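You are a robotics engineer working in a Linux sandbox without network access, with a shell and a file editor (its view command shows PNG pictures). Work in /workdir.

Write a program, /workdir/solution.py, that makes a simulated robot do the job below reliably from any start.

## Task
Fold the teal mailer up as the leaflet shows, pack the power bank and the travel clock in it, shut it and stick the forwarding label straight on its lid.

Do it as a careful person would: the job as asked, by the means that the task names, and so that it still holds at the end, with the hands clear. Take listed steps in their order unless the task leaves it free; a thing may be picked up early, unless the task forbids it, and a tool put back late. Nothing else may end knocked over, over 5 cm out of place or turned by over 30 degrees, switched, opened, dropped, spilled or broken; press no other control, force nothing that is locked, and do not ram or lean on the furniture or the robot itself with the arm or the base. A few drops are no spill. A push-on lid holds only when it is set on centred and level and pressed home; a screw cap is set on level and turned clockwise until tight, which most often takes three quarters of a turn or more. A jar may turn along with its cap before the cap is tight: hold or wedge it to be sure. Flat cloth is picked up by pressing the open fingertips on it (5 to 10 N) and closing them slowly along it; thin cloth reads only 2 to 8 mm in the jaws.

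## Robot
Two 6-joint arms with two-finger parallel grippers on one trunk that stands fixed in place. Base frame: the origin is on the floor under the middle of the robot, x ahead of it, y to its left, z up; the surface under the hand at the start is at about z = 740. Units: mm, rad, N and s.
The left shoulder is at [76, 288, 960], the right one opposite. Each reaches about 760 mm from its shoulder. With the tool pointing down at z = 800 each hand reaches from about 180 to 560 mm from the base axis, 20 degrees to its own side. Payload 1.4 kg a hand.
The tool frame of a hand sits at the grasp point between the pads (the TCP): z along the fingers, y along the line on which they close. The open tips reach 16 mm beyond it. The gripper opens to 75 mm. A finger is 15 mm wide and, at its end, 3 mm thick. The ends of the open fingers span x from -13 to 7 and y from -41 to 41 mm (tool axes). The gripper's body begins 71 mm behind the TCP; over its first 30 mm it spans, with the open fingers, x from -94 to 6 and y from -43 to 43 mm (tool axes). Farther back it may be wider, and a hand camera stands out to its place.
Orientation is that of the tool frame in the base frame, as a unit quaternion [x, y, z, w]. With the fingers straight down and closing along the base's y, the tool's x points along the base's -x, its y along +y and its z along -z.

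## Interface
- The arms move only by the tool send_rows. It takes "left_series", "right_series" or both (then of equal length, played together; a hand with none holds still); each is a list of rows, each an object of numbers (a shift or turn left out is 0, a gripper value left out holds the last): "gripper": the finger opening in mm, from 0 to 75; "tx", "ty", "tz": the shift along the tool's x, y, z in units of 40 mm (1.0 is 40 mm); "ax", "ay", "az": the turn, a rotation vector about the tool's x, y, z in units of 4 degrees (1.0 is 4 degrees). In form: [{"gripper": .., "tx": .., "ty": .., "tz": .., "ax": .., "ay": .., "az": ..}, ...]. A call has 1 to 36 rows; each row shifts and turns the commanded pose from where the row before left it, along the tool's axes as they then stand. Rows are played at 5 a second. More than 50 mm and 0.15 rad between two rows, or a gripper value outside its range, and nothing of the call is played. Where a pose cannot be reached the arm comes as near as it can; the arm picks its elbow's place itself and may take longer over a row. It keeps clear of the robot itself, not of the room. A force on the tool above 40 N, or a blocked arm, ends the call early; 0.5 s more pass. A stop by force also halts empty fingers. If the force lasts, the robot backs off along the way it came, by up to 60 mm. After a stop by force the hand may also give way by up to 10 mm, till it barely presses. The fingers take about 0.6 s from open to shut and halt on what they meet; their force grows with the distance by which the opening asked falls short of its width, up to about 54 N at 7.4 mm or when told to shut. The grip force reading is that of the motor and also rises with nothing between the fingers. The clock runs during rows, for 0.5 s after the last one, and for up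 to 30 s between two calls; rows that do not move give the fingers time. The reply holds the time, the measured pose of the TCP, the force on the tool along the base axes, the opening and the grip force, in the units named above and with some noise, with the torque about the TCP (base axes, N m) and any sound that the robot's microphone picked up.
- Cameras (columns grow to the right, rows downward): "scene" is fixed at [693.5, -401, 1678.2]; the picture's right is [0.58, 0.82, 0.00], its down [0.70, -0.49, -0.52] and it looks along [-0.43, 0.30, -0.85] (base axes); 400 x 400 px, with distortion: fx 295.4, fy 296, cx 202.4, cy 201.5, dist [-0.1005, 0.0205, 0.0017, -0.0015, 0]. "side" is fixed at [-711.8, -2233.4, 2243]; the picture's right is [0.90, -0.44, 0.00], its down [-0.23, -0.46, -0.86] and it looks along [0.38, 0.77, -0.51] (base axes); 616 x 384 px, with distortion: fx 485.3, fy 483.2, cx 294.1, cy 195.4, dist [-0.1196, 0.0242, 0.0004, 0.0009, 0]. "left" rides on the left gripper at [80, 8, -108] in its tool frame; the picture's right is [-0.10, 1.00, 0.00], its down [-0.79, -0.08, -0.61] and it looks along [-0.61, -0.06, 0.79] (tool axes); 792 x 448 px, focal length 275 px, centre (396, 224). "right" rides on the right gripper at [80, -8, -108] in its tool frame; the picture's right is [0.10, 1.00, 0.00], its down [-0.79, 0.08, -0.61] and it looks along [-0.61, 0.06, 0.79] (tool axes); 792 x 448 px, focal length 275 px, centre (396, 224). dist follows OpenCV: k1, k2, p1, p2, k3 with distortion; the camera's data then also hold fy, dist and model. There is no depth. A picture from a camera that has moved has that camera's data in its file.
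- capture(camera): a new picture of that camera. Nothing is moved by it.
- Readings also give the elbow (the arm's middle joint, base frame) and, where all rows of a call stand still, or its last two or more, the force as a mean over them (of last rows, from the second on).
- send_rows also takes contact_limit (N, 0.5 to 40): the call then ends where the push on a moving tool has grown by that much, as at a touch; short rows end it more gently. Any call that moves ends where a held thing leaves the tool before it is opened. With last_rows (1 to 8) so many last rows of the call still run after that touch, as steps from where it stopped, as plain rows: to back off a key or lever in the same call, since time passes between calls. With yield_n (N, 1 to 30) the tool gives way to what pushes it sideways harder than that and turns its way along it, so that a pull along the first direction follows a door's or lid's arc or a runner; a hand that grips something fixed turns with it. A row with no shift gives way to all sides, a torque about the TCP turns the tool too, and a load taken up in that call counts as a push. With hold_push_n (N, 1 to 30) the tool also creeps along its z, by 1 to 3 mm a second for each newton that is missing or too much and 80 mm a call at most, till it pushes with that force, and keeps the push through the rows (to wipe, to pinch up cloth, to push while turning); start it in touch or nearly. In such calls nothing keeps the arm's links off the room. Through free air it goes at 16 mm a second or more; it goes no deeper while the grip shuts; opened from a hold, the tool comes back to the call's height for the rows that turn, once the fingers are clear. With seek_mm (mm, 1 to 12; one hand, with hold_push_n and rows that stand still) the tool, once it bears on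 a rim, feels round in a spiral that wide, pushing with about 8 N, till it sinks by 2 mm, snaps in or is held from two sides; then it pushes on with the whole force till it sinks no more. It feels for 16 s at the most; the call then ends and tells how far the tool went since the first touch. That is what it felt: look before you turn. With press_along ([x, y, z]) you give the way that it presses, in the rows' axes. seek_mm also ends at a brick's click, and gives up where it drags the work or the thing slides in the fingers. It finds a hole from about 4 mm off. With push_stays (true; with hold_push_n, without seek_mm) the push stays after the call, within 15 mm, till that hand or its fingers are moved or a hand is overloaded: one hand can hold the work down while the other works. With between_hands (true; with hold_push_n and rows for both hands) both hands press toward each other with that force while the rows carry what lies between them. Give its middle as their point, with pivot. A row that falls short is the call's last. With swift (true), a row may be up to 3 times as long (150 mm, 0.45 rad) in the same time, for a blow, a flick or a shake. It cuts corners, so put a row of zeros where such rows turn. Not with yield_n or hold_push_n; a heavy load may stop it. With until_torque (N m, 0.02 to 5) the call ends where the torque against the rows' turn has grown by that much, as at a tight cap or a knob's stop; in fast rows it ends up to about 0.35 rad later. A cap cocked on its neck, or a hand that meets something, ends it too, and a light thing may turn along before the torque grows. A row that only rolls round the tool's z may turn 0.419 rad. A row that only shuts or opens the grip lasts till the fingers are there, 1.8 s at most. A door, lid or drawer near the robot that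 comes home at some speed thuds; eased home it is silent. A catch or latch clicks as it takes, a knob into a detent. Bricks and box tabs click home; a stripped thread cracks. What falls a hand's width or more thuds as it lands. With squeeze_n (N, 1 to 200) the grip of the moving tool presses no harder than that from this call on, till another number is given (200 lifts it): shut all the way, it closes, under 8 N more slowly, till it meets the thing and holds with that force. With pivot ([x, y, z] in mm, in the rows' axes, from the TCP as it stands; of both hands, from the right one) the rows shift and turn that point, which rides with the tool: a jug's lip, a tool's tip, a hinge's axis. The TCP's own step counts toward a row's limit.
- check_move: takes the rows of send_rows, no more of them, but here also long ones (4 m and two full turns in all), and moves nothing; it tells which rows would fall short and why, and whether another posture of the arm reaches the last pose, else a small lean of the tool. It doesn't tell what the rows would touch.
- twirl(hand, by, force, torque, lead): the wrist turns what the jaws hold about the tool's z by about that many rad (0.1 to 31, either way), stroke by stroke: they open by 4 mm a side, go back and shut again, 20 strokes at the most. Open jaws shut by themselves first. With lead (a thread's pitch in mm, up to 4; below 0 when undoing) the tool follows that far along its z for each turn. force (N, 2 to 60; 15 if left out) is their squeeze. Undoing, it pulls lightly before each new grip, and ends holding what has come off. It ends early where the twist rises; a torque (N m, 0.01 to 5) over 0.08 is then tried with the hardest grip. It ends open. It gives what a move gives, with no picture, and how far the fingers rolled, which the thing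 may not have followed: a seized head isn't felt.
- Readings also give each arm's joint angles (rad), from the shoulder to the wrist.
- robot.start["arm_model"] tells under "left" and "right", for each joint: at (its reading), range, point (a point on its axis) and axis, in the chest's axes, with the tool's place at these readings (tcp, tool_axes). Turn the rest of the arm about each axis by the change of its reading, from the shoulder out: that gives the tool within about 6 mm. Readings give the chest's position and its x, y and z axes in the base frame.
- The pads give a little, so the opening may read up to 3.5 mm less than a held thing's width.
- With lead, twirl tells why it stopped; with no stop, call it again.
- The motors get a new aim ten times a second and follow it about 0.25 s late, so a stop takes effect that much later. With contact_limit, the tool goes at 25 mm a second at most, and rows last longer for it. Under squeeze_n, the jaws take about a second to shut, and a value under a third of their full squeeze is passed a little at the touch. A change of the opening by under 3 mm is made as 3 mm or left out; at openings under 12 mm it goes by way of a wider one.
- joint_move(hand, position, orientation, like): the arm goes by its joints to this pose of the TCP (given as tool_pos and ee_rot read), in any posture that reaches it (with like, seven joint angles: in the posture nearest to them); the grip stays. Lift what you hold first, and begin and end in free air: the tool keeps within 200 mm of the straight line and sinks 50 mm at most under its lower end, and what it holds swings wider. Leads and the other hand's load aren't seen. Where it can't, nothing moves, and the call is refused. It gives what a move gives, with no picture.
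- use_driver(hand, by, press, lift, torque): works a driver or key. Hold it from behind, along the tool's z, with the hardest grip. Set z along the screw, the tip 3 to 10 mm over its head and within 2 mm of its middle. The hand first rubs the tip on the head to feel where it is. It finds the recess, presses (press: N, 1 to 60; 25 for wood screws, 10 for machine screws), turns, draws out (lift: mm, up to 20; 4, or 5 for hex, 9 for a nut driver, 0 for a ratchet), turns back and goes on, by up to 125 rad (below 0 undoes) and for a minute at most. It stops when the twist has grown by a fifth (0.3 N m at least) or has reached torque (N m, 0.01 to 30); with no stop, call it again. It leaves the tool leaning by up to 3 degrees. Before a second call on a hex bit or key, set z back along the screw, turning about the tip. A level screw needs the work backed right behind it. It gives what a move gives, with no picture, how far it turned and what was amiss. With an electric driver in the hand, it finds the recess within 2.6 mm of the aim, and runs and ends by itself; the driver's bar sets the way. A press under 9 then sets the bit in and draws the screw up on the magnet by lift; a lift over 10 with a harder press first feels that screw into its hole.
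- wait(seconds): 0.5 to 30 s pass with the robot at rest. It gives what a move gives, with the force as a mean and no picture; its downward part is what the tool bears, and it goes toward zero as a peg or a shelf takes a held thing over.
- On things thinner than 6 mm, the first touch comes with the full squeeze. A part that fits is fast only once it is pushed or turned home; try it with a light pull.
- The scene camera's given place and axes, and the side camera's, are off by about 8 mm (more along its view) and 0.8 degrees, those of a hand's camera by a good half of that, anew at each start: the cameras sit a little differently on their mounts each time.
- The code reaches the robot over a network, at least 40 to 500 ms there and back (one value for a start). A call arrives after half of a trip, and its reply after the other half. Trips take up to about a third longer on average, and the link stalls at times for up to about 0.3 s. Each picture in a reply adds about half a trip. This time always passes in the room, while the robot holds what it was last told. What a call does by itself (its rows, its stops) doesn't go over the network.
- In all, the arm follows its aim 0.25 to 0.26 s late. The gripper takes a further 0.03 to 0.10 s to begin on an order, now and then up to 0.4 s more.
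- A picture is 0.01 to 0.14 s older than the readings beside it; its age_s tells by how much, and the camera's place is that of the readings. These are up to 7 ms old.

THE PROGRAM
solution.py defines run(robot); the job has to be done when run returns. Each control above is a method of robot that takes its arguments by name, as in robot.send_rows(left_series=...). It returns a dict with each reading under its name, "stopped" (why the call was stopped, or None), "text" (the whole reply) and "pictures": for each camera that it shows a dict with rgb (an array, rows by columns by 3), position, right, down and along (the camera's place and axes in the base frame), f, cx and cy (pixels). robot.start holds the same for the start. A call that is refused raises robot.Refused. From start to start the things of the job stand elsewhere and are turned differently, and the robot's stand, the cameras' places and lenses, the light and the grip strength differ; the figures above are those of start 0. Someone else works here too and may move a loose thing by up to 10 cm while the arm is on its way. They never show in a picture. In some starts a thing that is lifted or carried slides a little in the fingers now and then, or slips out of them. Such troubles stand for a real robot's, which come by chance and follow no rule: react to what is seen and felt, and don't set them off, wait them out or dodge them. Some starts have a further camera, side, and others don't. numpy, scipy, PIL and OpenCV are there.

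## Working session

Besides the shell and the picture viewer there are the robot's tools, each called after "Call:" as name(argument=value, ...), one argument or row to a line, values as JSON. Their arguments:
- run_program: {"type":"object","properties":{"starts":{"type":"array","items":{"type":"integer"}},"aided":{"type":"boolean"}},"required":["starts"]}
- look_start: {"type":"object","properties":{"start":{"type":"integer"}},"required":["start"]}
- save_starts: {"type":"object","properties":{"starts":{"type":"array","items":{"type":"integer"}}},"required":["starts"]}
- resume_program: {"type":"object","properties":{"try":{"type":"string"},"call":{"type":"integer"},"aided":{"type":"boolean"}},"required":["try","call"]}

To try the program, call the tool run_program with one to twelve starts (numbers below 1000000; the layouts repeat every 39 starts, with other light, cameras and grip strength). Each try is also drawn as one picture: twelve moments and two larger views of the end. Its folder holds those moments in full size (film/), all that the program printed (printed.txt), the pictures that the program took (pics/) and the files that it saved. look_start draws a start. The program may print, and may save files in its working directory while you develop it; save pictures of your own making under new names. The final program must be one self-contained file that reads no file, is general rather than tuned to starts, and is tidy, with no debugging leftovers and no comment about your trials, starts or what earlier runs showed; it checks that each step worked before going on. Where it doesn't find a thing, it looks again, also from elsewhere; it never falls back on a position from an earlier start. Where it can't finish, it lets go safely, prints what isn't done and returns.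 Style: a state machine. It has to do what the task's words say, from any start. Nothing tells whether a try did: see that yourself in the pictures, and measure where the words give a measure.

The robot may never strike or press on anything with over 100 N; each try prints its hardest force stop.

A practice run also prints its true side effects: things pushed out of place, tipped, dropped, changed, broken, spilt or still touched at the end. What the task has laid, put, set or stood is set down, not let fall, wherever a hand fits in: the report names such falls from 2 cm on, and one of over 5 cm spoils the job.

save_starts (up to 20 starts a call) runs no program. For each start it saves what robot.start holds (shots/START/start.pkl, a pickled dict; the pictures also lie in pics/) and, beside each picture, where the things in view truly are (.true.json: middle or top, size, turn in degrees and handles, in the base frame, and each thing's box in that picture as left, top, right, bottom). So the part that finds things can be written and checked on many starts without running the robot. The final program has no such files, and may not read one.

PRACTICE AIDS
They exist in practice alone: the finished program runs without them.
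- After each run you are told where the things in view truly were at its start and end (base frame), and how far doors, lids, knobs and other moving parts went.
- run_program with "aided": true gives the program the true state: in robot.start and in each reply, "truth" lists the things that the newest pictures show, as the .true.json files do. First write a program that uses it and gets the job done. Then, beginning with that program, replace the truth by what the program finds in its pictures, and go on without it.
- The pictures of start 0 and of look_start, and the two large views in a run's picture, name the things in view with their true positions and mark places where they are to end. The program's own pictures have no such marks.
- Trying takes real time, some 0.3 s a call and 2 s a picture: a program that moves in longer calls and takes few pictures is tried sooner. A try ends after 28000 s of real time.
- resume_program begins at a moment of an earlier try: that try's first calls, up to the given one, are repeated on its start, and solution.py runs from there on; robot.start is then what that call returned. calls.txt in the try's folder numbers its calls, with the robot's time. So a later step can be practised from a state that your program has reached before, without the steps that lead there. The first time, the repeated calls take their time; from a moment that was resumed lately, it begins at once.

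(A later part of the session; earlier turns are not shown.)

```bash
cd /workdir; cat tmp/all.txt | head -120; ls runs | tail -20; cat exp.py
```

```text
0 16s calls 74+19 rows 1044 {'P': 1, 'd': 5, 't': 1} {} FOLD_BACK: there is no place with room for the next fold fold_back stage site station
1 43s calls 420+72 rows 3890 {'P': 2, 'd': 4, 't': 18, 's': 9} {} 
2 39s calls 415+70 rows 3865 {'P': 2, 'd': 3, 't': 18, 's': 8} {} 
3 39s calls 415+70 rows 3847 {'P': 2, 'd': 3, 't': 18, 's': 8} {} 
4 42s calls 370+63 rows 3391 {'P': 2, 'd': 4, 't': 12, 's': 8} {} PEEL_LABEL: the left hand has no room to take the label and lay it peel_label
5 46s calls 411+68 rows 3718 {'t': 18, 'P': 2, 'd': 2, 's': 9} {} 
6 67s calls 395+66 rows 3715 {'d': 3, 't': 18, 's': 9} {} 
7 68s calls 429+74 rows 4155 {'d': 5, 'P': 2, 't': 18, 's': 10} {'FOLD_EARS': 3.7} 
8 47s calls 436+78 rows 4263 {'P': 2, 'd': 7, 't': 18, 's': 8} {} 
9 50s calls 405+68 rows 3799 {'d': 3, 't': 18, 's': 8, 'P': 1} {} 
10 108s calls 428+76 rows 4271 {'d': 7, 't': 18, 's': 9, 'P': 1} {'FOLD_EARS': 3.3, 'CURL_WINGS': 3.5} 
11 53s calls 417+72 rows 4007 {'P': 1, 'd': 5, 't': 18, 's': 10} {'FOLD_BACK': 3.8} 
12 108s calls 421+72 rows 4036 {'P': 2, 'd': 4, 't': 18, 's': 9} {'FOLD_EARS': 3.1, 'ROLL_SIDES': 2.6} 
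13 53s calls 422+72 rows 3960 {'P': 2, 'd': 4, 't': 18, 's': 9} {} 
14 52s calls 423+72 rows 4023 {'P': 2, 'd': 4, 't': 18, 's': 10} {} 
15 47s calls 431+76 rows 4191 {'P': 2, 'd': 6, 't': 18, 's': 8} {} 
16 44s calls 411+68 rows 3774 {'P': 2, 'd': 2, 't': 18, 's': 8} {} 
17 1s calls 2+0 rows 27 {} {} RAISE_EAR: the travel clock is out of reach raise_ear stage site pick grasp grasp
18 54s calls 411+70 rows 3868 {'P': 1, 'd': 4, 't': 18, 's': 10} {} 
19 47s calls 420+72 rows 3992 {'P': 2, 'd': 4, 't': 18, 's': 8} {} 
20 43s calls 415+70 rows 3865 {'P': 2, 'd': 3, 't': 18, 's': 8} {} 
21 49s calls 426+74 rows 4064 {'P': 2, 'd': 5, 't': 18, 's': 9} {'FOLD_BACK': 3.7} 
22 13s calls 83+21 rows 1105 {'P': 2, 'd': 5, 't': 1} {} FOLD_BACK: there is no place with room for the next fold fold_back stage site station
23 1s calls 2+0 rows 31 {} {} RAISE_EAR: the mailer has no free way raise_ear stage site passage
24 40s calls 410+68 rows 3677 {'P': 2, 'd': 2, 't': 18, 's': 8} {} 
25 40s calls 420+72 rows 3938 {'P': 2, 'd': 4, 't': 18, 's': 8} {} 
26 91s calls 432+76 rows 4184 {'P': 2, 'd': 6, 't': 18, 's': 9} {'FOLD_EARS': 3.2, 'ROLL_SIDES': 1.9} 
27 47s calls 420+72 rows 3954 {'P': 2, 'd': 4, 't': 18, 's': 8} {} 
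28 48s calls 406+68 rows 3815 {'P': 1, 'd': 3, 't': 18, 's': 9} {} 
29 16s calls 77+21 rows 1038 {'P': 2, 'd': 7, 't': 1} {'RAISE_FRONT': 2.3} FOLD_FRONT: the mailer has no free way fold_front stage drag drag passage
30 54s calls 416+70 rows 3870 {'P': 2, 'd': 3, 't': 18, 's': 9} {} 
31 49s calls 416+70 rows 3958 {'P': 2, 'd': 3, 't': 18, 's': 8} {} 
32 51s calls 419+72 rows 3873 {'P': 2, 'd': 4, 't': 18, 's': 8} {} 
33 47s calls 415+70 rows 3852 {'P': 2, 'd': 3, 't': 18, 's': 8} {} 
34 48s calls 400+66 rows 3721 {'P': 1, 'd': 2, 't': 18, 's': 8} {} 
35 52s calls 432+76 rows 4249 {'P': 2, 'd': 6, 't': 18, 's': 9} {} 
36 58s calls 400+66 rows 3650 {'P': 1, 'd': 2, 't': 18, 's': 9} {} 
37 0s calls 2+0 rows 30 {} {} RAISE_EAR: the power bank is out of reach raise_ear stage site pick grasp grasp
38 42s calls 420+72 rows 3950 {'P': 2, 'd': 4, 't': 18, 's': 8} {} 
118_start69
118_start72
118_start80
118_start83
118_start85
118_start88
119_start57
120_start57
121_start127
121_start40
121_start52
121_start54
121_start55
121_start58
121_start59
121_start80
121_start83
121_start85
121_start87
121_start90
STOP=[]; Dev.SPY=['SHUT']; PATIENCE=6
_follow=Dev.follow
def follow(s,stroke,name,part=slice(None),*a,**k):
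    if s.state.name!='SHUT' or name not in ('swing','lower','press'): return _follow(s,stroke,name,part,*a,**k)
    for i in range(len(stroke.legs[name].poses)): k['offset']=_follow(s,stroke,name,slice(i,i+1),*a,**k)
    return k['offset']
Dev.follow=follow
```

```bash
cd /workdir; grep -E "XX|!!" runs/121_start*/dev.txt | cut -c1-220 | head -100; wc -l src/*.py
```

```text
runs/121_start127/dev.txt:   !! 472 heard: click, click
runs/121_start127/dev.txt:   !! 473 stopped in row 2 (left hand): the force on the tool passed its limit at 40 N (the readings are from after the stop); the commanded pose is now the mea
runs/121_start127/dev.txt:473 XX a move ended early: stopped in row 2 (left hand): the force on the tool passed its limit at 40 N (the readings are from after the stop); the commanded pose is now the measured one roll_si
runs/121_start127/dev.txt:   !! 528 heard: click, click
runs/121_start127/dev.txt:650 XX the left fingers missed their hold curl_wings:2713 stage:2345 take:2966 take:2164 shut_on:2149
runs/121_start127/dev.txt:   !! 728 stopped in row 5 (right hand): the held thing left the tool; the commanded pose is now the measured one
runs/121_start40/dev.txt:   !! 181 right hand out of reach, approached as far as the arm can: row 1 (row 1: the arm can't take that pose from this posture; short by 0.0 mm and 0.07 rad)
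runs/121_start40/dev.txt:   !! 411 heard: click, click
runs/121_start40/dev.txt:   !! 458 heard: click, click
runs/121_start40/dev.txt:   !! 459 stopped in row 2 (right hand): the force on the tool passed its limit at 40 N (the readings are from after the stop); the commanded pose is now the me
runs/121_start40/dev.txt:459 XX a move ended early: stopped in row 2 (right hand): the force on the tool passed its limit at 40 N (the readings are from after the stop); the commanded pose is now the measured one roll_si
runs/121_start40/dev.txt:   !! 539 right hand out of reach, approached as far as the arm can: row 1 (row 1: the arm can't take that pose from this posture; short by 0.0 mm and 0.052 rad
runs/121_start52/dev.txt:   !! 443 heard: click, click
runs/121_start52/dev.txt:   !! 492 heard: click, click
runs/121_start54/dev.txt:   !! 199 right hand out of reach, approached as far as the arm can: row 1 (row 1: the arm can't take that pose from this posture; short by 0.0 mm and 0.07 rad)
runs/121_start54/dev.txt:   !! 473 heard: click, click
runs/121_start54/dev.txt:   !! 474 stopped in row 2 (left hand): the force on the tool passed its limit at 40 N (the readings are from after the stop); the commanded pose is now the mea
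runs/121_start54/dev.txt:474 XX a move ended early: stopped in row 2 (left hand): the force on the tool passed its limit at 40 N (the readings are from after the stop); the commanded pose is now the measured one roll_sid
runs/121_start54/dev.txt:   !! 525 heard: click, click
runs/121_start54/dev.txt:   !! 526 stopped in row 2 (right hand): the force on the tool passed its limit at 40 N (the readings are from after the stop); the commanded pose is now the me
runs/121_start54/dev.txt:526 XX a move ended early: stopped in row 2 (right hand): the force on the tool passed its limit at 40 N (the readings are from after the stop); the commanded pose is now the measured one roll_si
runs/121_start54/dev.txt:719 XX cannot make out how the wingL stands curl_wings:2712 short:2304 measure:2298
runs/121_start54/dev.txt:754 XX cannot make out how the wingL stands curl_wings:2712 short:2304 measure:2298
runs/121_start54/dev.txt:   !! 839 stopped in row 7 (right hand): the held thing left the tool; the commanded pose is now the measured one
runs/121_start54/dev.txt:   !! 886 stopped in row 8 (right hand): the held thing left the tool; the commanded pose is now the measured one
runs/121_start55/dev.txt:   !! 45 stopped in row 9 (right hand): the held thing left the tool; the commanded pose is now the measured one
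runs/121_start55/dev.txt:46 XX the power bank is not in the fingers raise_ear:2424 stage:2333 site:2325 set_aside:2659 set_down:2642 check_load:2639
runs/121_start55/dev.txt:   !! 451 heard: click, click
runs/121_start55/dev.txt:   !! 452 stopped in row 2 (left hand): the force on the tool passed its limit at 40 N (the readings are from after the stop); the commanded pose is now the mea
runs/121_start55/dev.txt:452 XX a move ended early: stopped in row 2 (left hand): the force on the tool passed its limit at 40 N (the readings are from after the stop); the commanded pose is now the measured one roll_sid
runs/121_start55/dev.txt:   !! 509 heard: click, click
runs/121_start58/dev.txt:   !! 455 heard: click, click
runs/121_start58/dev.txt:   !! 499 heard: click, click
runs/121_start59/dev.txt:   !! 486 heard: click, click
runs/121_start59/dev.txt:   !! 487 stopped in row 1 (left hand): the force on the tool passed its limit at 40 N (the readings are from after the stop); the commanded pose is now the mea
runs/121_start59/dev.txt:487 XX a move ended early: stopped in row 1 (left hand): the force on the tool passed its limit at 40 N (the readings are from after the stop); the commanded pose is now the measured one roll_sid
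runs/121_start59/dev.txt:   !! 541 heard: click, click
runs/121_start59/dev.txt:   !! 542 stopped in row 2 (right hand): the force on the tool passed its limit at 40 N (the readings are from after the stop); the commanded pose is now the me
runs/121_start59/dev.txt:542 XX a move ended early: stopped in row 2 (right hand): the force on the tool passed its limit at 40 N (the readings are from after the stop); the commanded pose is now the measured one roll_si
runs/121_start80/dev.txt:   !! 429 heard: click, click
runs/121_start80/dev.txt:   !! 430 stopped in row 2 (left hand): the force on the tool passed its limit at 40 N (the readings are from after the stop); the commanded pose is now the mea
runs/121_start80/dev.txt:430 XX a move ended early: stopped in row 2 (left hand): the force on the tool passed its limit at 40 N (the readings are from after the stop); the commanded pose is now the measured one roll_sid
runs/121_start80/dev.txt:   !! 486 heard: click, click
runs/121_start80/dev.txt:   !! 487 stopped in row 2 (right hand): the force on the tool passed its limit at 40 N (the readings are from after the stop); the commanded pose is now the me
runs/121_start80/dev.txt:487 XX a move ended early: stopped in row 2 (right hand): the force on the tool passed its limit at 40 N (the readings are from after the stop); the commanded pose is now the measured one roll_si
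runs/121_start83/dev.txt:   !! 429 heard: click, click
runs/121_start83/dev.txt:   !! 430 stopped in row 2 (left hand): the force on the tool passed its limit at 40 N (the readings are from after the stop); the commanded pose is now the mea
runs/121_start83/dev.txt:430 XX a move ended early: stopped in row 2 (left hand): the force on the tool passed its limit at 40 N (the readings are from after the stop); the commanded pose is now the measured one roll_sid
runs/121_start83/dev.txt:   !! 483 heard: click, click
runs/121_start83/dev.txt:   !! 484 stopped in row 2 (right hand): the force on the tool passed its limit at 40 N (the readings are from after the stop); the commanded pose is now the me
runs/121_start83/dev.txt:484 XX a move ended early: stopped in row 2 (right hand): the force on the tool passed its limit at 40 N (the readings are from after the stop); the commanded pose is now the measured one roll_si
runs/121_start85/dev.txt:   !! 481 heard: click, click
runs/121_start85/dev.txt:   !! 528 heard: click, click
runs/121_start85/dev.txt:   !! 540 stopped in row 7 (right hand): the force on the tool passed its limit at 40 N (the readings are from after the stop); the commanded pose is now the me
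runs/121_start85/dev.txt:540 XX a move ended early: stopped in row 7 (right hand): the force on the tool passed its limit at 40 N (the readings are from after the stop); the commanded pose is now the measured one pack:26
runs/121_start87/dev.txt:   !! 408 heard: click, click
runs/121_start87/dev.txt:   !! 409 stopped in row 2 (left hand): the force on the tool passed its limit at 40 N (the readings are from after the stop); the commanded pose is now the mea
runs/121_start87/dev.txt:409 XX a move ended early: stopped in row 2 (left hand): the force on the tool passed its limit at 40 N (the readings are from after the stop); the commanded pose is now the measured one roll_sid
runs/121_start87/dev.txt:   !! 463 heard: click, click
runs/121_start87/dev.txt:   !! 464 stopped in row 2 (right hand): the force on the tool passed its limit at 40 N (the readings are from after the stop); the commanded pose is now the me
runs/121_start87/dev.txt:464 XX a move ended early: stopped in row 2 (right hand): the force on the tool passed its limit at 40 N (the readings are from after the stop); the commanded pose is now the measured one roll_si
runs/121_start90/dev.txt:   !! 182 stopped in row 4 (right hand): the force on the tool passed its limit at 73 N (the readings are from after the stop); the commanded pose is now the me
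runs/121_start90/dev.txt:182 XX a move ended early: stopped in row 4 (right hand): the force on the tool passed its limit at 73 N (the readings are from after the stop); the commanded pose is now the measured one fold_ba
runs/121_start90/dev.txt:   !! 187 right hand out of reach, approached as far as the arm can: row 7 (row 7: joint 4 at its end (1 is at the shoulder); short by 8.0 mm and 0.0 rad)
runs/121_start90/dev.txt:188 XX a move fell short recover:2852 let_go:2844 back_off:2835 move:1150 play:1129
runs/121_start90/dev.txt:   !! 223 stopped in row 5 (right hand): the force on the tool passed its limit at 66 N (the readings are from after the stop); the commanded pose is now the me
runs/121_start90/dev.txt:223 XX a move ended early: stopped in row 5 (right hand): the force on the tool passed its limit at 66 N (the readings are from after the stop); the commanded pose is now the measured one fold_ba
runs/121_start90/dev.txt:   !! 229 stopped in row 33 (right hand): the arm was blocked; the commanded pose is now the measured one
runs/121_start90/dev.txt:229 XX a move ended early: stopped in row 33 (right hand): the arm was blocked; the commanded pose is now the measured one recover:2852 let_go:2845 stand_back:1998 go_home:1993 travel:1988 play:1
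runs/121_start90/dev.txt:261 XX something is in the way of the right hand fold_back:2483 bite:2437 approach:2142 arrive:2103 settle:1167
runs/121_start90/dev.txt:297 XX something is in the way of the right hand fold_back:2483 bite:2437 approach:2142 arrive:2103 settle:1167
runs/121_start90/dev.txt:331 XX something is in the way of the right hand fold_back:2483 bite:2437 approach:2142 arrive:2103 settle:1167
   280 src/bench.py
    55 src/body.py
   138 src/dev.py
   103 src/edges.py
   244 src/estimate.py
   155 src/geom.py
   632 src/job.py
   146 src/kin.py
   150 src/model.py
   171 src/motion.py
   355 src/plan.py
    63 src/repertoire.py
   153 src/sight.py
   363 src/strokes.py
  3008 total
```

```bash
cd /workdir; sed -n 1,330p src/job.py
```

```text
# ---------------------------------------------------------------- the job

class State(enum.Enum):
    SURVEY = 'finding the things'
    RAISE_EAR = 'raising a front ear'
    RAISE_FRONT = 'raising the front wall'
    FOLD_FRONT = 'folding the front wall'
    FOLD_BACK = 'folding the back wall'
    FOLD_EARS = 'folding the ears'
    ROLL_SIDES = 'rolling in the sides'
    PACK = 'packing the power bank and the travel clock'
    BEND_TUCK = 'folding the tuck flap'
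    CURL_WINGS = 'folding the wings'
    SHUT = 'shutting the lid'
    PEEL_LABEL = 'peeling off the label'
    LAY_LABEL = 'laying the label on the lid'
    PRESS_LABEL = 'pressing the label down'
    FINISH = 'checking the parcel'
    RECOVER = 'letting go and looking again'
    GIVE_UP = 'giving up'
    DONE = 'done'


class Job(Bench):
    """The state machine. Each state checks its own goal: it moves on if that is met, else works and comes up again."""
    MOST_VISITS = 14

    def __init__(self, robot):
        super().__init__(robot)
        self.troubles = Setback, robot.Refused
        self.state = self.pending = State.SURVEY
        self.visits, self.tries, self.staged = Counter(), Counter(), None
        self.items = [Thing('power bank', (46, 88, 17), 'white', 8), Thing('travel clock', (54, 72, 18), 'red', 7)]
        self.label = Thing('forwarding label', (*2 * LABEL, 0), 'white', 0)
        self.rolled, self.parked, self.packed, self.former = set(), set(), {}, {}

    def run(self):
        while self.state is not State.DONE:
            self.state = self.step(self.state)

    def step(self, state):
        self.visits[state] += 1
        if state not in (State.RECOVER, State.GIVE_UP):
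            self.pending = state
        if self.visits[state] > self.MOST_VISITS * (1 + (state is State.RECOVER)):
            return State.GIVE_UP
        try:
            return getattr(self, state.name.lower())()
        except self.troubles as trouble:
            print(f'While {state.value}: {trouble}.')
            return State.DONE if state is State.GIVE_UP else State.RECOVER

    def measure(self, name, bar):
        """The angle of a crease, known well enough to tell on which side of a bar it lies."""
        if not self.inspect(name, np.clip(abs(self.belief.angle(name) - bar) / 2.5, 3.5, 6)):
            self.belief.expect(name, self.former.pop(name, self.belief.angle(name)), 25)
            if not self.inspect(name, 5):
                raise Setback(f'cannot make out how the {name} stands')
        return self.belief.angle(name)

    def short(self, name, least):
        """Whether a crease needs more work; each finished try lowers the bar a little."""
        least -= 3 * self.tries[name]
        return self.measure(name, least) < least

    def expect(self, **angles):
        """A stroke is about to bring creases to some angles, or may fail to."""
        for name, angle in angles.items():
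            self.former[name] = self.belief.angle(name)
            self.belief.expect(name, angle, max(12, abs(angle - self.former[name]) / 4))

    def site(self, fold):
        """A place with room for a fold, a stroke and a hold for it; items that are in the way are set aside."""
        loose = [item for item in self.unpacked if item.name not in self.parked]
        with self.planner.ignoring(item.name for item in loose):
            place, work, hold = self.planner.station(fold, self.hold)
            swept = [rim_at(place, work.shapes)]
            if loose and not self.belief.lies_at(place):
                swept.append(rim_at(self.planner.passage(place), self.belief.shape))
        for item in loose:
            gaps = [item.block.gaps(points).min() for points in swept]
            gaps += [(item.block.gaps(stroke.balls[0]) - Bulk.RADII).min() for stroke in (work, hold) if stroke]
            if min(gaps) < 18:
                self.pick(item, ANY_GRIP)
                self.set_aside()
        return place, work, hold

    def stage(self, fold):
        """Bring the mailer to where a fold has room and hold it there. Gives the stroke for it, another if it comes up again."""
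        if fold is self.staged and self.latest:
            self.planner.failures[self.latest.key] += 1
        self.staged, self.latest = fold, None
        place, work, hold = self.site(fold)
        for _ in range(12):
            if self.belief.lies_at(place):
                break
            if self.belief.angle('front') > 70:
                self.carry(place, TRAY_CLAMP if len(self.rolled) == 2 else FRONT_CLAMP, hold)
            else:
                self.drag(place)
                place, work, hold = self.site(fold)
        else:
            raise Setback('the mailer will not go to its place')
        if hold:
            self.take(hold)
            self.bear()
        else:
            self.release()
            self.stand_back([OTHER[work.hand]])
        return self.choose(fold.works, work.hand, work)

    # ---- finding things

    @property
    def unpacked(self):
        return [item for item in self.items if item.name not in self.packed]

    def survey(self):
        shots = self.overview()
        self.belief.put((400, 25, -90), 150, 100)
        if not (self.locate(shots[2], 150, range(0, 360, 30)) and self.locate(shots[3], 50, [0])):
            raise Setback('the mailer was not found')
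        for shot in shots[:2] + shots[4:]:
            self.learn([shot], reaches=(24, 16, 10, 6))
        self.chart(shots)
        for hand in HANDS:
            self.stand_back([OTHER[hand]])
            weights, closer = np.zeros(Belief.SIZE), []
            weights[Belief.ARM[hand]] = 1 / ArmModel.SPREAD
            for _ in range(5):
                target = apply(self.belief.box(), self.planner.random.uniform((-90, -70, 0), (90, 90, 0)))
                outlooks = self.outlooks([hand], target, lambda shot: self.belief.gain(shot, weights), distance=(150, 230), count=12)
                closer.append(self.view(outlooks))
                self.notice(closer[-1], 0.3, 0.1)
            self.belief.see_fingertips(closer + [shot for shot in shots if shot.hand == hand])
        self.chart(shots)
        for thing in self.items + [self.label]:
            if thing.pose is None:
                self.seek(thing)
                self.chart(shots)
        return State.RAISE_EAR

    def chart(self, shots):
        """Note where the things are, and where the table is bare."""
        for shot in shots:
            self.belief.aim(shot, self.belief.mean)
        for thing in self.items + [self.label]:
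            self.spot(thing, shots)
        self.planner.ground = Ground(shots, self.belief.box() @ BLANK.frames(self.belief.shape), self.planner.blocks.values())

    def spot(self, thing, shots):
        """Look in some pictures for an item on the table, or for the label on its feeder, with its x axis pointing off it."""
        grounds = [(FEEDER_TOP, 'dark')] if thing is self.label else [(TABLE_Z, 'table')]
        matches = [(*match, shot) for shot in shots for ground in grounds for match in thing.find(shot, *ground)]
        if not matches:
            return False
        _, pose, shot = min(matches, key=lambda match: match[0])
        if thing is self.label:
            sides = np.array([[(way * x, y, 0) for x in (50, 70, 90) for y in (-30, 0, 30)] for way in BOTH])
            dark = Colours(sample(shot.image, shot.pixels(apply(pose, sides)))).dark.mean(1)
            thing.pose = pose @ frame(rot_z(180 * dark.argmin()))
            self.planner.blocks['feeder'] = Block(thing.pose @ frame(None, (-49, 0, -38)), (60, 60, 38))
        else:
            thing.put(pose)
            self.planner.blocks[thing.name] = thing.block
        return True

    def seek(self, thing):
        """Look for a thing where it was last seen, then all over the table."""
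        last = (430, 350 if thing is self.label else -300, TABLE_Z) if thing.pose is None else thing.pose[:3, 3]
        places = sorted(itertools.product((320, 560), range(-440, 441, 220), [TABLE_Z]), key=lambda place: np.linalg.norm(np.subtract(place, last)))
        for target in np.array([last] + places):
            hand = max(self.free_hands, key=lambda hand: SIDE[hand] * target[1])
            self.stand_back([OTHER[hand]])
            if self.spot(thing, [self.gaze(hand, target)]):
                return
        raise Setback(f'the {thing.name} was not found')

    # ---- folding the tray

    def raise_ear(self):
        if not self.short(FIRST_EAR, 19):
            return State.RAISE_FRONT
        stroke = self.stage(RAISE_EAR)
        self.approach(stroke)
        self.expect(**{FIRST_EAR: 20})
        self.leg(stroke, 'press', rest=2)
        self.leg(stroke, 'shut', rest=3, squeeze_n=13)
        self.leg(stroke, 'roll', angle=7, rest=2)
        self.leg(stroke, 'open', rest=1)
        self.leg(stroke, 'leave', squeeze_n=200)
        self.look(stroke.hand, 4, 1.5)
        return State.RAISE_EAR

    def bite(self, stroke, **angles):
        """Take a flap by its faces."""
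        self.approach(stroke)
        self.expect(**angles)
        self.leg(stroke, 'in', step=6, rest=1)
        self.leg(stroke, 'shut', rest=3)
        self.shut_on(stroke.hand, 1, 5)

    def swing(self, stroke, iron, **angles):
        """Fold a bitten flap over, iron its crease for some seconds, and ease it back to where it will stay."""
        self.expect(**angles)
        self.leg(stroke, 'over', step=9, rest=1)
        if iron:
            self.press(stroke, 'iron', rest=1)
            self.rig.pause(iron)
        self.leg(stroke, 'back', step=8, rest=2)
        self.rig.grip(stroke.hand, 36)
        self.leg(stroke, 'leave')
        self.look(stroke.hand, 10, 3)

    def raise_front(self):
        if not self.short('front', 36):
            return State.FOLD_FRONT
        if self.short(FIRST_EAR, 17):
            return State.RAISE_EAR
        stroke = self.stage(RAISE_FRONT)
        self.bite(stroke, **{FIRST_EAR: 25})
        self.release()
        self.stand_back([OTHER[stroke.hand]])
        self.swing(stroke, 0, front=45)
        return State.RAISE_FRONT

    def fold_front(self):
        if not self.short('front', 82):
            return State.FOLD_BACK
        stroke = self.stage(FOLD_FRONT)
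        self.bite(stroke)
        self.swing(stroke, 8, front=90, front_earL=-20, front_earR=-20)
        self.tries['front'] += 1
        return State.FOLD_FRONT

    def fold_back(self):
        if not self.short('back', 80):
            return State.FOLD_EARS
        stroke = self.stage(FOLD_BACK)
        if stroke.legs['in'].raised:
            self.steer(frame(None, 30 * UP))
            self.belief.lift(24, 4)
        self.bite(stroke, **{BACK_EAR: 10})
        self.belief.lift(0, 0)
        stroke.reshape(BLANK.changed(self.belief.shape, back=stroke.shapes[0, BLANK.index['back']]))
        goals = {self.hold.hand: self.anchor, stroke.hand: self.belief.box() @ stroke.legs['shut'].poses}
        self.rig.play({hand: self.rig.along(hand, goal, step=8) for hand, goal in goals.items()}, rest=2)
        self.release()
        self.stand_back([OTHER[stroke.hand]])
        self.swing(stroke, 8, back=86, back_earL=0, back_earR=0)
        self.tries['back'] += 1
        return State.FOLD_BACK

    def poke(self, fold, **angles):
        stroke = self.stage(fold)
        self.approach(stroke)
        self.expect(**angles)
        self.follow(stroke, 'over')
        self.leg(stroke, 'back', step=8)
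        self.leg(stroke, 'leave')
        self.belief.loosen(0, 0, 4)
        self.look(stroke.hand)

    def lying(self, end):
        """Whether a side still lies on the table."""
        return sum(map(self.belief.angle, side_panels(end)[:3])) < LYING

    def open_ear(self, ends):
        """An ear, at some ends, that would be in the way of its side."""
        return next((ear for ear in sorted(FOLD_EAR) if ear[-1] in ends and self.lying(ear[-1]) and self.short(ear, 80)), None)

    def fold_ears(self):
        ear = self.open_ear('LR')
        if ear is None:
            return State.ROLL_SIDES
        wing = {'wing' + ear[-1]: self.belief.angle('wing' + ear[-1])} if ear.startswith('back') else {}
        self.poke(FOLD_EAR[ear], **{ear: 88}, **wing)
        self.tries[ear] += 1
        return State.FOLD_EARS

    def roll_sides(self):
        end = next((end for end in 'LR' if end not in self.rolled), None)
        if end is None:
            return State.PACK
        if self.rig.clicks >= 2:
            self.belief.lock(front=89.5, back=89.5, **dict(zip(side_panels(end), (89.5, 82, 97.5, 89.5, 89.5))))
            self.rolled.add(end)
            self.rig.clicks = 0
            self.look(ROLL[end].stations[0][0], 6, 2)
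        elif self.open_ear(end):
            return State.FOLD_EARS
        elif self.measure('wing' + end, 9) > 9:
            self.poke(FLATTEN[end], **{'wing' + end: 0})
        elif not self.rolled and self.short('back', 85):
            self.nudge(self.stage(NUDGE))
        else:
            self.roll(end, self.stage(ROLL[end]))
        return State.ROLL_SIDES

    def nudge(self, stroke):
        self.approach(stroke)
        self.expect(back=87)
        self.leg(stroke, 'push', step=8, rest=2)
        self.leg(stroke, 'leave', step=6)
        self.look(stroke.hand)
        self.tries['back'] += 1

    def roll(self, end, stroke):
        """Get a finger under a side, tilting the mailer if that side lies flat, and roll it in."""
        hand, near, panels = stroke.hand, stroke.legs['near'], side_panels(end)[:3]
        if self.lying(end):
            self.latest = stroke
            self.travel(hand, self.belief.box() @ near.poses[0], near.openings[0])
            self.look(hand)
            box, edge = self.belief.box(), -SIGN[end] * FLOOR_X * X
            self.steer(box @ placed(rot_y(-8 * SIGN[end]), edge, edge) @ inverse(box))
            self.rig.move(hand, box @ backed(near.poses[1], [0, -30]), step=8, rest=2)
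            self.bear()
            self.expect(**dict(zip(panels, (50, 10, 3))))
        else:
            self.approach(stroke)
        self.leg(stroke, 'up', step=8)
        self.follow(stroke, 'over')
        self.expect(**dict(zip(panels, (51, 53, 62))))
        for i in range(3):
            self.leg(stroke, 'down', slice(i, i + 1), step=5, rest=1)
        self.release()
        self.stand_back([OTHER[hand]])
```

```bash
cd /workdir; sed -n 330,632p src/job.py
```

```text
        self.stand_back([OTHER[hand]])
        self.seat(stroke)

    def seat(self, stroke):
        """Pinch a rolled side and rock it till its tabs click; pinching it aslant frees tabs that catch on the floor."""
        caught = True
        for _ in range(5):
            self.leg(stroke, 'wide' if caught else 'loose', step=5, angle=4, rest=1)
            self.rig.grip(stroke.hand, 0, rest=4, squeeze_n=30)
            self.leg(stroke, 'level', angle=2.5, rest=3)
            self.shut_on(stroke.hand, 6, 28)
            caught = self.arms[stroke.hand].width > 11
            if not caught and self.rig.clicks < 2:
                self.leg(stroke, 'seat', angle=2.5, rest=2)
            if self.rig.clicks >= 2:
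                break
        self.leg(stroke, 'loose', step=5, angle=4, rest=1, squeeze_n=200)
        self.leg(stroke, 'leave')
        if self.rig.clicks < 2:
            raise Setback('the tabs did not click home')

    # ---- packing

    def grasp(self, item, kinds):
        """The first of some kinds of grip for which there is room, and a stroke that takes an item with it."""
        take = thing_stroke(inverse(self.belief.box()) @ item.pose, item.half)
        with self.planner.ignoring([item.name]):
            for kind in kinds:
                stroke = self.planner.best([Family(take, **kind)], 'right')
                if stroke:
                    return kind, stroke
        raise Setback(f'the {item.name} is out of reach')

    def moved(self, item, stroke):
        """Look whether an item is still where a stroke has it; the stroke follows a small shift."""
        before, box, shot = item.pose, self.belief.box(), self.rig.shot(stroke.hand)
        if not (self.spot(item, [shot]) or item.stays(shot, 6)):
            self.seek(item)
            return True
        stroke.shift(inverse(box) @ item.pose @ inverse(before) @ box)
        return (np.array(apart(before, item.pose)) > (14, 10)).any()

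    def pick(self, item, *kinds):
        """Take an item up from the table. Gives the kind of grip."""
        self.release()
        self.stand_back(['left'])
        for _ in range(5):
            kind, stroke = self.grasp(item, kinds)
            near = stroke.legs['near']
            self.travel('right', self.belief.box() @ near.poses[0], near.openings[0])
            if not self.moved(item, stroke):
                self.arrive(stroke, 'near', slice(1, None), tolerance=2)
                if not self.moved(item, stroke):
                    break
        else:
            raise Setback(f'the {item.name} does not stay put')
        self.leg(stroke, 'near', slice(1, None))
        self.leg(stroke, 'in', step=6, rest=2)
        self.rig.grip('right', 0, rest=6, squeeze_n=25)
        self.loads['right'] = Load(item, stroke, item.points_in(self.arms['right'].tool))
        del self.planner.blocks[item.name]
        self.check_load()
        self.leg(stroke, 'near', slice(1, None), rest=1)
        self.check_load()
        return kind

    def check_load(self):
        item = self.loads['right'].thing
        if abs(self.arms['right'].width - 2 * item.half[0]) > 8:
            del self.loads['right']
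            item.pose = frame(item.pose[:3, :3], (*self.arms['right'].tool[:2, 3], TABLE_Z))
            raise Setback(f'the {item.name} is not in the fingers')

    def set_down(self, stroke):
        self.check_load()
        self.leg(stroke, 'in', step=5, rest=2)
        self.rig.grip('right', stroke.legs['in'].openings[0], squeeze_n=200)
        del self.loads['right']
        self.leg(stroke, 'near', slice(None, None, -1), rest=1)

    def set_aside(self):
        """Put the item that is held on the table, well out of the mailer's way."""
        item, grip, _ = self.loads['right']
        box, planner = self.belief.box(), self.planner
        card = BLANK.gaps(box @ BLANK.frames(self.belief.shape), PARKING).min(0)
        room = np.min([planner.thing_gaps(PARKING), planner.ground.support(PARKING), card, np.full(len(card), 85)], 0)
        worth = 3 * room + np.minimum(np.linalg.norm(PARKING[:, :2] - FLAT_PLACE[:2], axis=1), 400)
        poses = [frame(rot_z(yaw), place) for place in PARKING[np.argsort(-worth)[:8]] for yaw in (65, 90, 115, 245, 270, 295)]
        families = [Family(thing_stroke(inverse(box) @ pose, item.half), skew=[0], **grip.kept('facing', 'lean', 'tilt', 'along')) for pose in poses]
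        stroke = self.choose(families, 'right')
        self.travel('right', box @ stroke.legs['near'].poses[1], 0)
        self.set_down(stroke)
        item.pose = poses[families.index(stroke.family)]
        planner.blocks[item.name] = item.block
        self.parked.add(item.name)

    def inside(self, item, shot):
        """Whether a picture shows an item in the mailer; notes the floor that it covers."""
        cells = item.cells_inside(shot, self.belief.box(), self.belief.shape)
        if len(cells) > 25:
            self.packed[item.name] = cells
            self.planner.blocks.pop(item.name, None)
        return item.name in self.packed

    def slot_for(self, item):
        """Where in the mailer an item goes: beside the other if there is room, else on it."""
        filled = np.concatenate([np.zeros((0, 3)), *self.packed.values()])
        overlap, x = min(((np.abs(filled[:, 0] - x) < item.half[0] - 3).sum(), x) for x in (-SLOT, SLOT))
        pose = frame(None, (x, 4, CARD / 2 + (filled[:, 2].max() if overlap > 20 else 0)))
        return Family(thing_stroke(pose, item.half, 8), facing=BOTH, lean=(30, 35), tilt=[-10 * np.sign(x)], skew=[0], along=[0])

    def pack(self):
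        if not self.unpacked:
            return State.BEND_TUCK
        item = self.unpacked[0]
        if item.name not in self.planner.blocks:
            shot = self.gaze('right', self.belief.box()[:3, 3])
            self.notice(shot)
            if not self.inside(item, shot):
                self.seek(item)
            return State.PACK
        stroke = self.stage(Fold([self.slot_for(item)], [], PACKING_PLACE))
        if self.pick(item, dict(LEVEL_GRIP, **stroke.kept('lean')), ANY_GRIP) is ANY_GRIP:
            self.set_aside()
            return State.PACK
        self.approach(stroke)
        self.set_down(stroke)
        self.inside(item, self.rig.shot('right'))
        return State.PACK

    # ---- shutting

    def bend_tuck(self):
        if not self.short('tuck', 50):
            return State.CURL_WINGS
        stroke = self.stage(BEND_TUCK)
        self.bite(stroke)
        self.swing(stroke, 0, tuck=58, lid=0)
        self.tries['tuck'] += 1
        return State.BEND_TUCK

    def curl_wings(self):
        for end in 'LR':
            wing = 'wing' + end
            if self.short(wing, 84):
                stroke = self.stage(CURL[end])
                self.approach(stroke)
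                self.expect(**{wing: 88})
                self.follow(stroke, 'over', slice(1, None), tolerance=6, most=12)
                self.leg(stroke, 'shut', step=5, rest=3, squeeze_n=15)
                self.leg(stroke, 'back', step=6, squeeze_n=200)
                self.leg(stroke, 'leave')
                self.belief.loosen(0, 0, 4)
                self.look(stroke.hand)
                self.tries[wing] += 1
                return State.CURL_WINGS
        return State.SHUT

    def shut(self):
        if not self.short('lid', 86):
            return State.PEEL_LABEL
        if self.belief.angle('lid') > 76:
            self.take(self.stage(PRESS_LID))
            self.release()
            self.expect(lid=89)
            self.tries['lid'] += 1
            return State.SHUT
        stroke = self.stage(SHUT)
        self.approach(stroke)
        self.expect(lid=90, tuck=90)
        offset = self.follow(stroke, 'over', slice(1, None), 3, rest=1)
        for name in ('shut', 'swing', 'lower', 'press'):
            offset = self.follow(stroke, name, tolerance=3, offset=offset, rest=1)
        self.leg(stroke, 'leave', step=6)
        self.look(stroke.hand, 6, 2)
        return State.SHUT

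    # ---- the label

    def laying(self, grip):
        """The strokes that can lay the label after another has taken it."""
        return [Family(lay_stroke, slope=(25, 30, 35), **grip.kept('side', 'lean', 'along'))]

    def peeling(self):
        edge = inverse(self.belief.box()) @ self.label.pose @ frame(None, (LABEL[0] - OVERHANG) * X)
        return [Family(peel_stroke(edge), **LABEL_GRIP)]

    def peel_label(self):
        self.stand_back()
        self.seek(self.label)
        strokes = self.planner.strokes(self.peeling(), self.belief.box(), self.belief.shape, ['left'], count=30, limit=300)
        stroke = next((stroke for stroke in strokes if self.planner.best(self.laying(stroke), 'left')), None)
        if stroke is None:
            raise Setback('the left hand has no room to take the label and lay it')
        near = stroke.legs['near']
        self.travel('left', self.belief.box() @ near.poses[0], near.openings[0])
        self.arrive(stroke, 'near', slice(1, None))
        if self.visits[State.PEEL_LABEL] < 3 and not self.label.stays(self.rig.shot('left')):
            raise Setback('the label has moved')
        self.arrive(stroke, 'in', step=6)
        for i in range(4):
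            self.leg(stroke, 'shut', slice(i, i + 1), step=3, rest=1)
        self.rig.grip('left', 0)
        self.loads['left'] = Load(self.label, stroke, self.label.points_in(self.belief.box() @ stroke.legs['in'].poses[0]))
        self.leg(stroke, 'peel', step=5, rest=4)
        self.leg(stroke, 'lift', step=5, rest=1)
        return State.LAY_LABEL

    def see_label(self, pose, hinge=None):
        """The pose of the label in a frame that it should have, over the lid, if it can be seen there."""
        for _ in range(3):
            shot = self.gaze('right', pose[:3, 3], 215)
            self.notice(shot)
            for _, seen in self.label.find(shot.within(pose), 0, 'card', hinge):
                if np.linalg.norm(seen[:3, 3]) < 50:
                    return frame(rot_z(wrap(2 * heading(seen[:3, 0])) / 2), seen[:3, 3])
        return None

    def lay_label(self):
        if 'left' not in self.loads:
            return State.PEEL_LABEL
        stroke, arm = self.choose(self.laying(self.loads['left'].stroke), 'left'), self.arms['left']
        side, lean, along = (stroke.values[name][0] for name in ('side', 'lean', 'along'))
        tip = vectors(LABEL[0] - LABEL_BITE, along, 0)
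        self.travel('left', self.belief.box() @ stroke.legs['near'].poses[0], 0)
        self.arrive(stroke, 'near', slice(1, None), step=6)
        seen = self.see_label(arm.tool @ inverse(label_grip(side, lean, 0, tip)), 0.75 * tip)
        if seen is None:
            if self.spot(self.label, [self.gaze('left', self.label.pose[:3, 3])]):
                del self.loads['left']
            raise Setback('the label is not to be seen in the fingers')
        stroke.shift(LABEL_PLACE @ inverse(seen) @ inverse(LABEL_PLACE))
        self.arrive(stroke, 'down', slice(0, 1), step=4)
        self.leg(stroke, 'down', slice(1, None), step=4, rest=1)
        self.take(self.choose(PIN, 'right'))
        self.rig.grip('left', 10)
        del self.loads['left']
        self.leg(stroke, 'out', step=4, rest=1)
        return State.PRESS_LABEL

    def press_label(self):
        for dabs in DABS:
            self.release()
            self.stand_back(['left'])
            self.take(self.choose(dabs, 'right'))
        self.release()
        return State.FINISH

    # ---- ending

    def finish(self):
        seen = self.see_label(self.belief.box() @ LABEL_PLACE)
        if seen is None or (np.array(apart(seen, np.eye(4))) > (15, 5)).any():
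            print('Not done: the label is not seen to lie straight in its place.')
        self.stand_back()
        return State.DONE

    def back_off(self, hand):
        """Bring a hand up from the work, by the first way that is open to it; an empty one opens."""
        arm = self.arms[hand]
        ways = [lifted(arm.tool, 50), frame(None, (30, 0, 50)) @ arm.tool]
        if hand not in self.loads:
            self.rig.grip(hand, min(arm.width + 30, WIDE), squeeze_n=200)
            ways.insert(0, backed(arm.tool, 60)[0])
        for goal in ways:
            q, spare = arm.model.solve(goal)
            if spare > 0 and self.planner.body_gap(Bulk.centres(arm.chain.forward(q), arm.width)) > 5:
                self.rig.move(hand, goal, step=8)
                break

    def let_go(self):
        """Bring both hands clear."""
        self.hold = None
        self.belief.lift(0, 0)
        for hand, arm in self.arms.items():
            if arm.tool[2, 3] < TABLE_Z + 200:
                self.back_off(hand)
        self.stand_back()
        if 'right' in self.loads:
            self.set_aside()
        for hand in HANDS:
            self.go_home(hand)

    def recover(self):
        self.let_go()
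        if self.pending is not State.SURVEY:
            self.belief.loosen(10, 4, 7)
            shots = self.overview()
            if not any([self.notice(shot) for shot in shots[len(shots) // 3:]]):
                raise Setback('the mailer does not look as it should')
            for item in self.unpacked:
                self.spot(item, shots)
        return self.pending

    def give_up(self):
        states = list(State)
        print('Not done:', ', '.join(state.value for state in states[states.index(self.pending):states.index(State.FINISH)]))
        self.let_go()
        return State.DONE


def run(robot):
    Job(robot).run()
```

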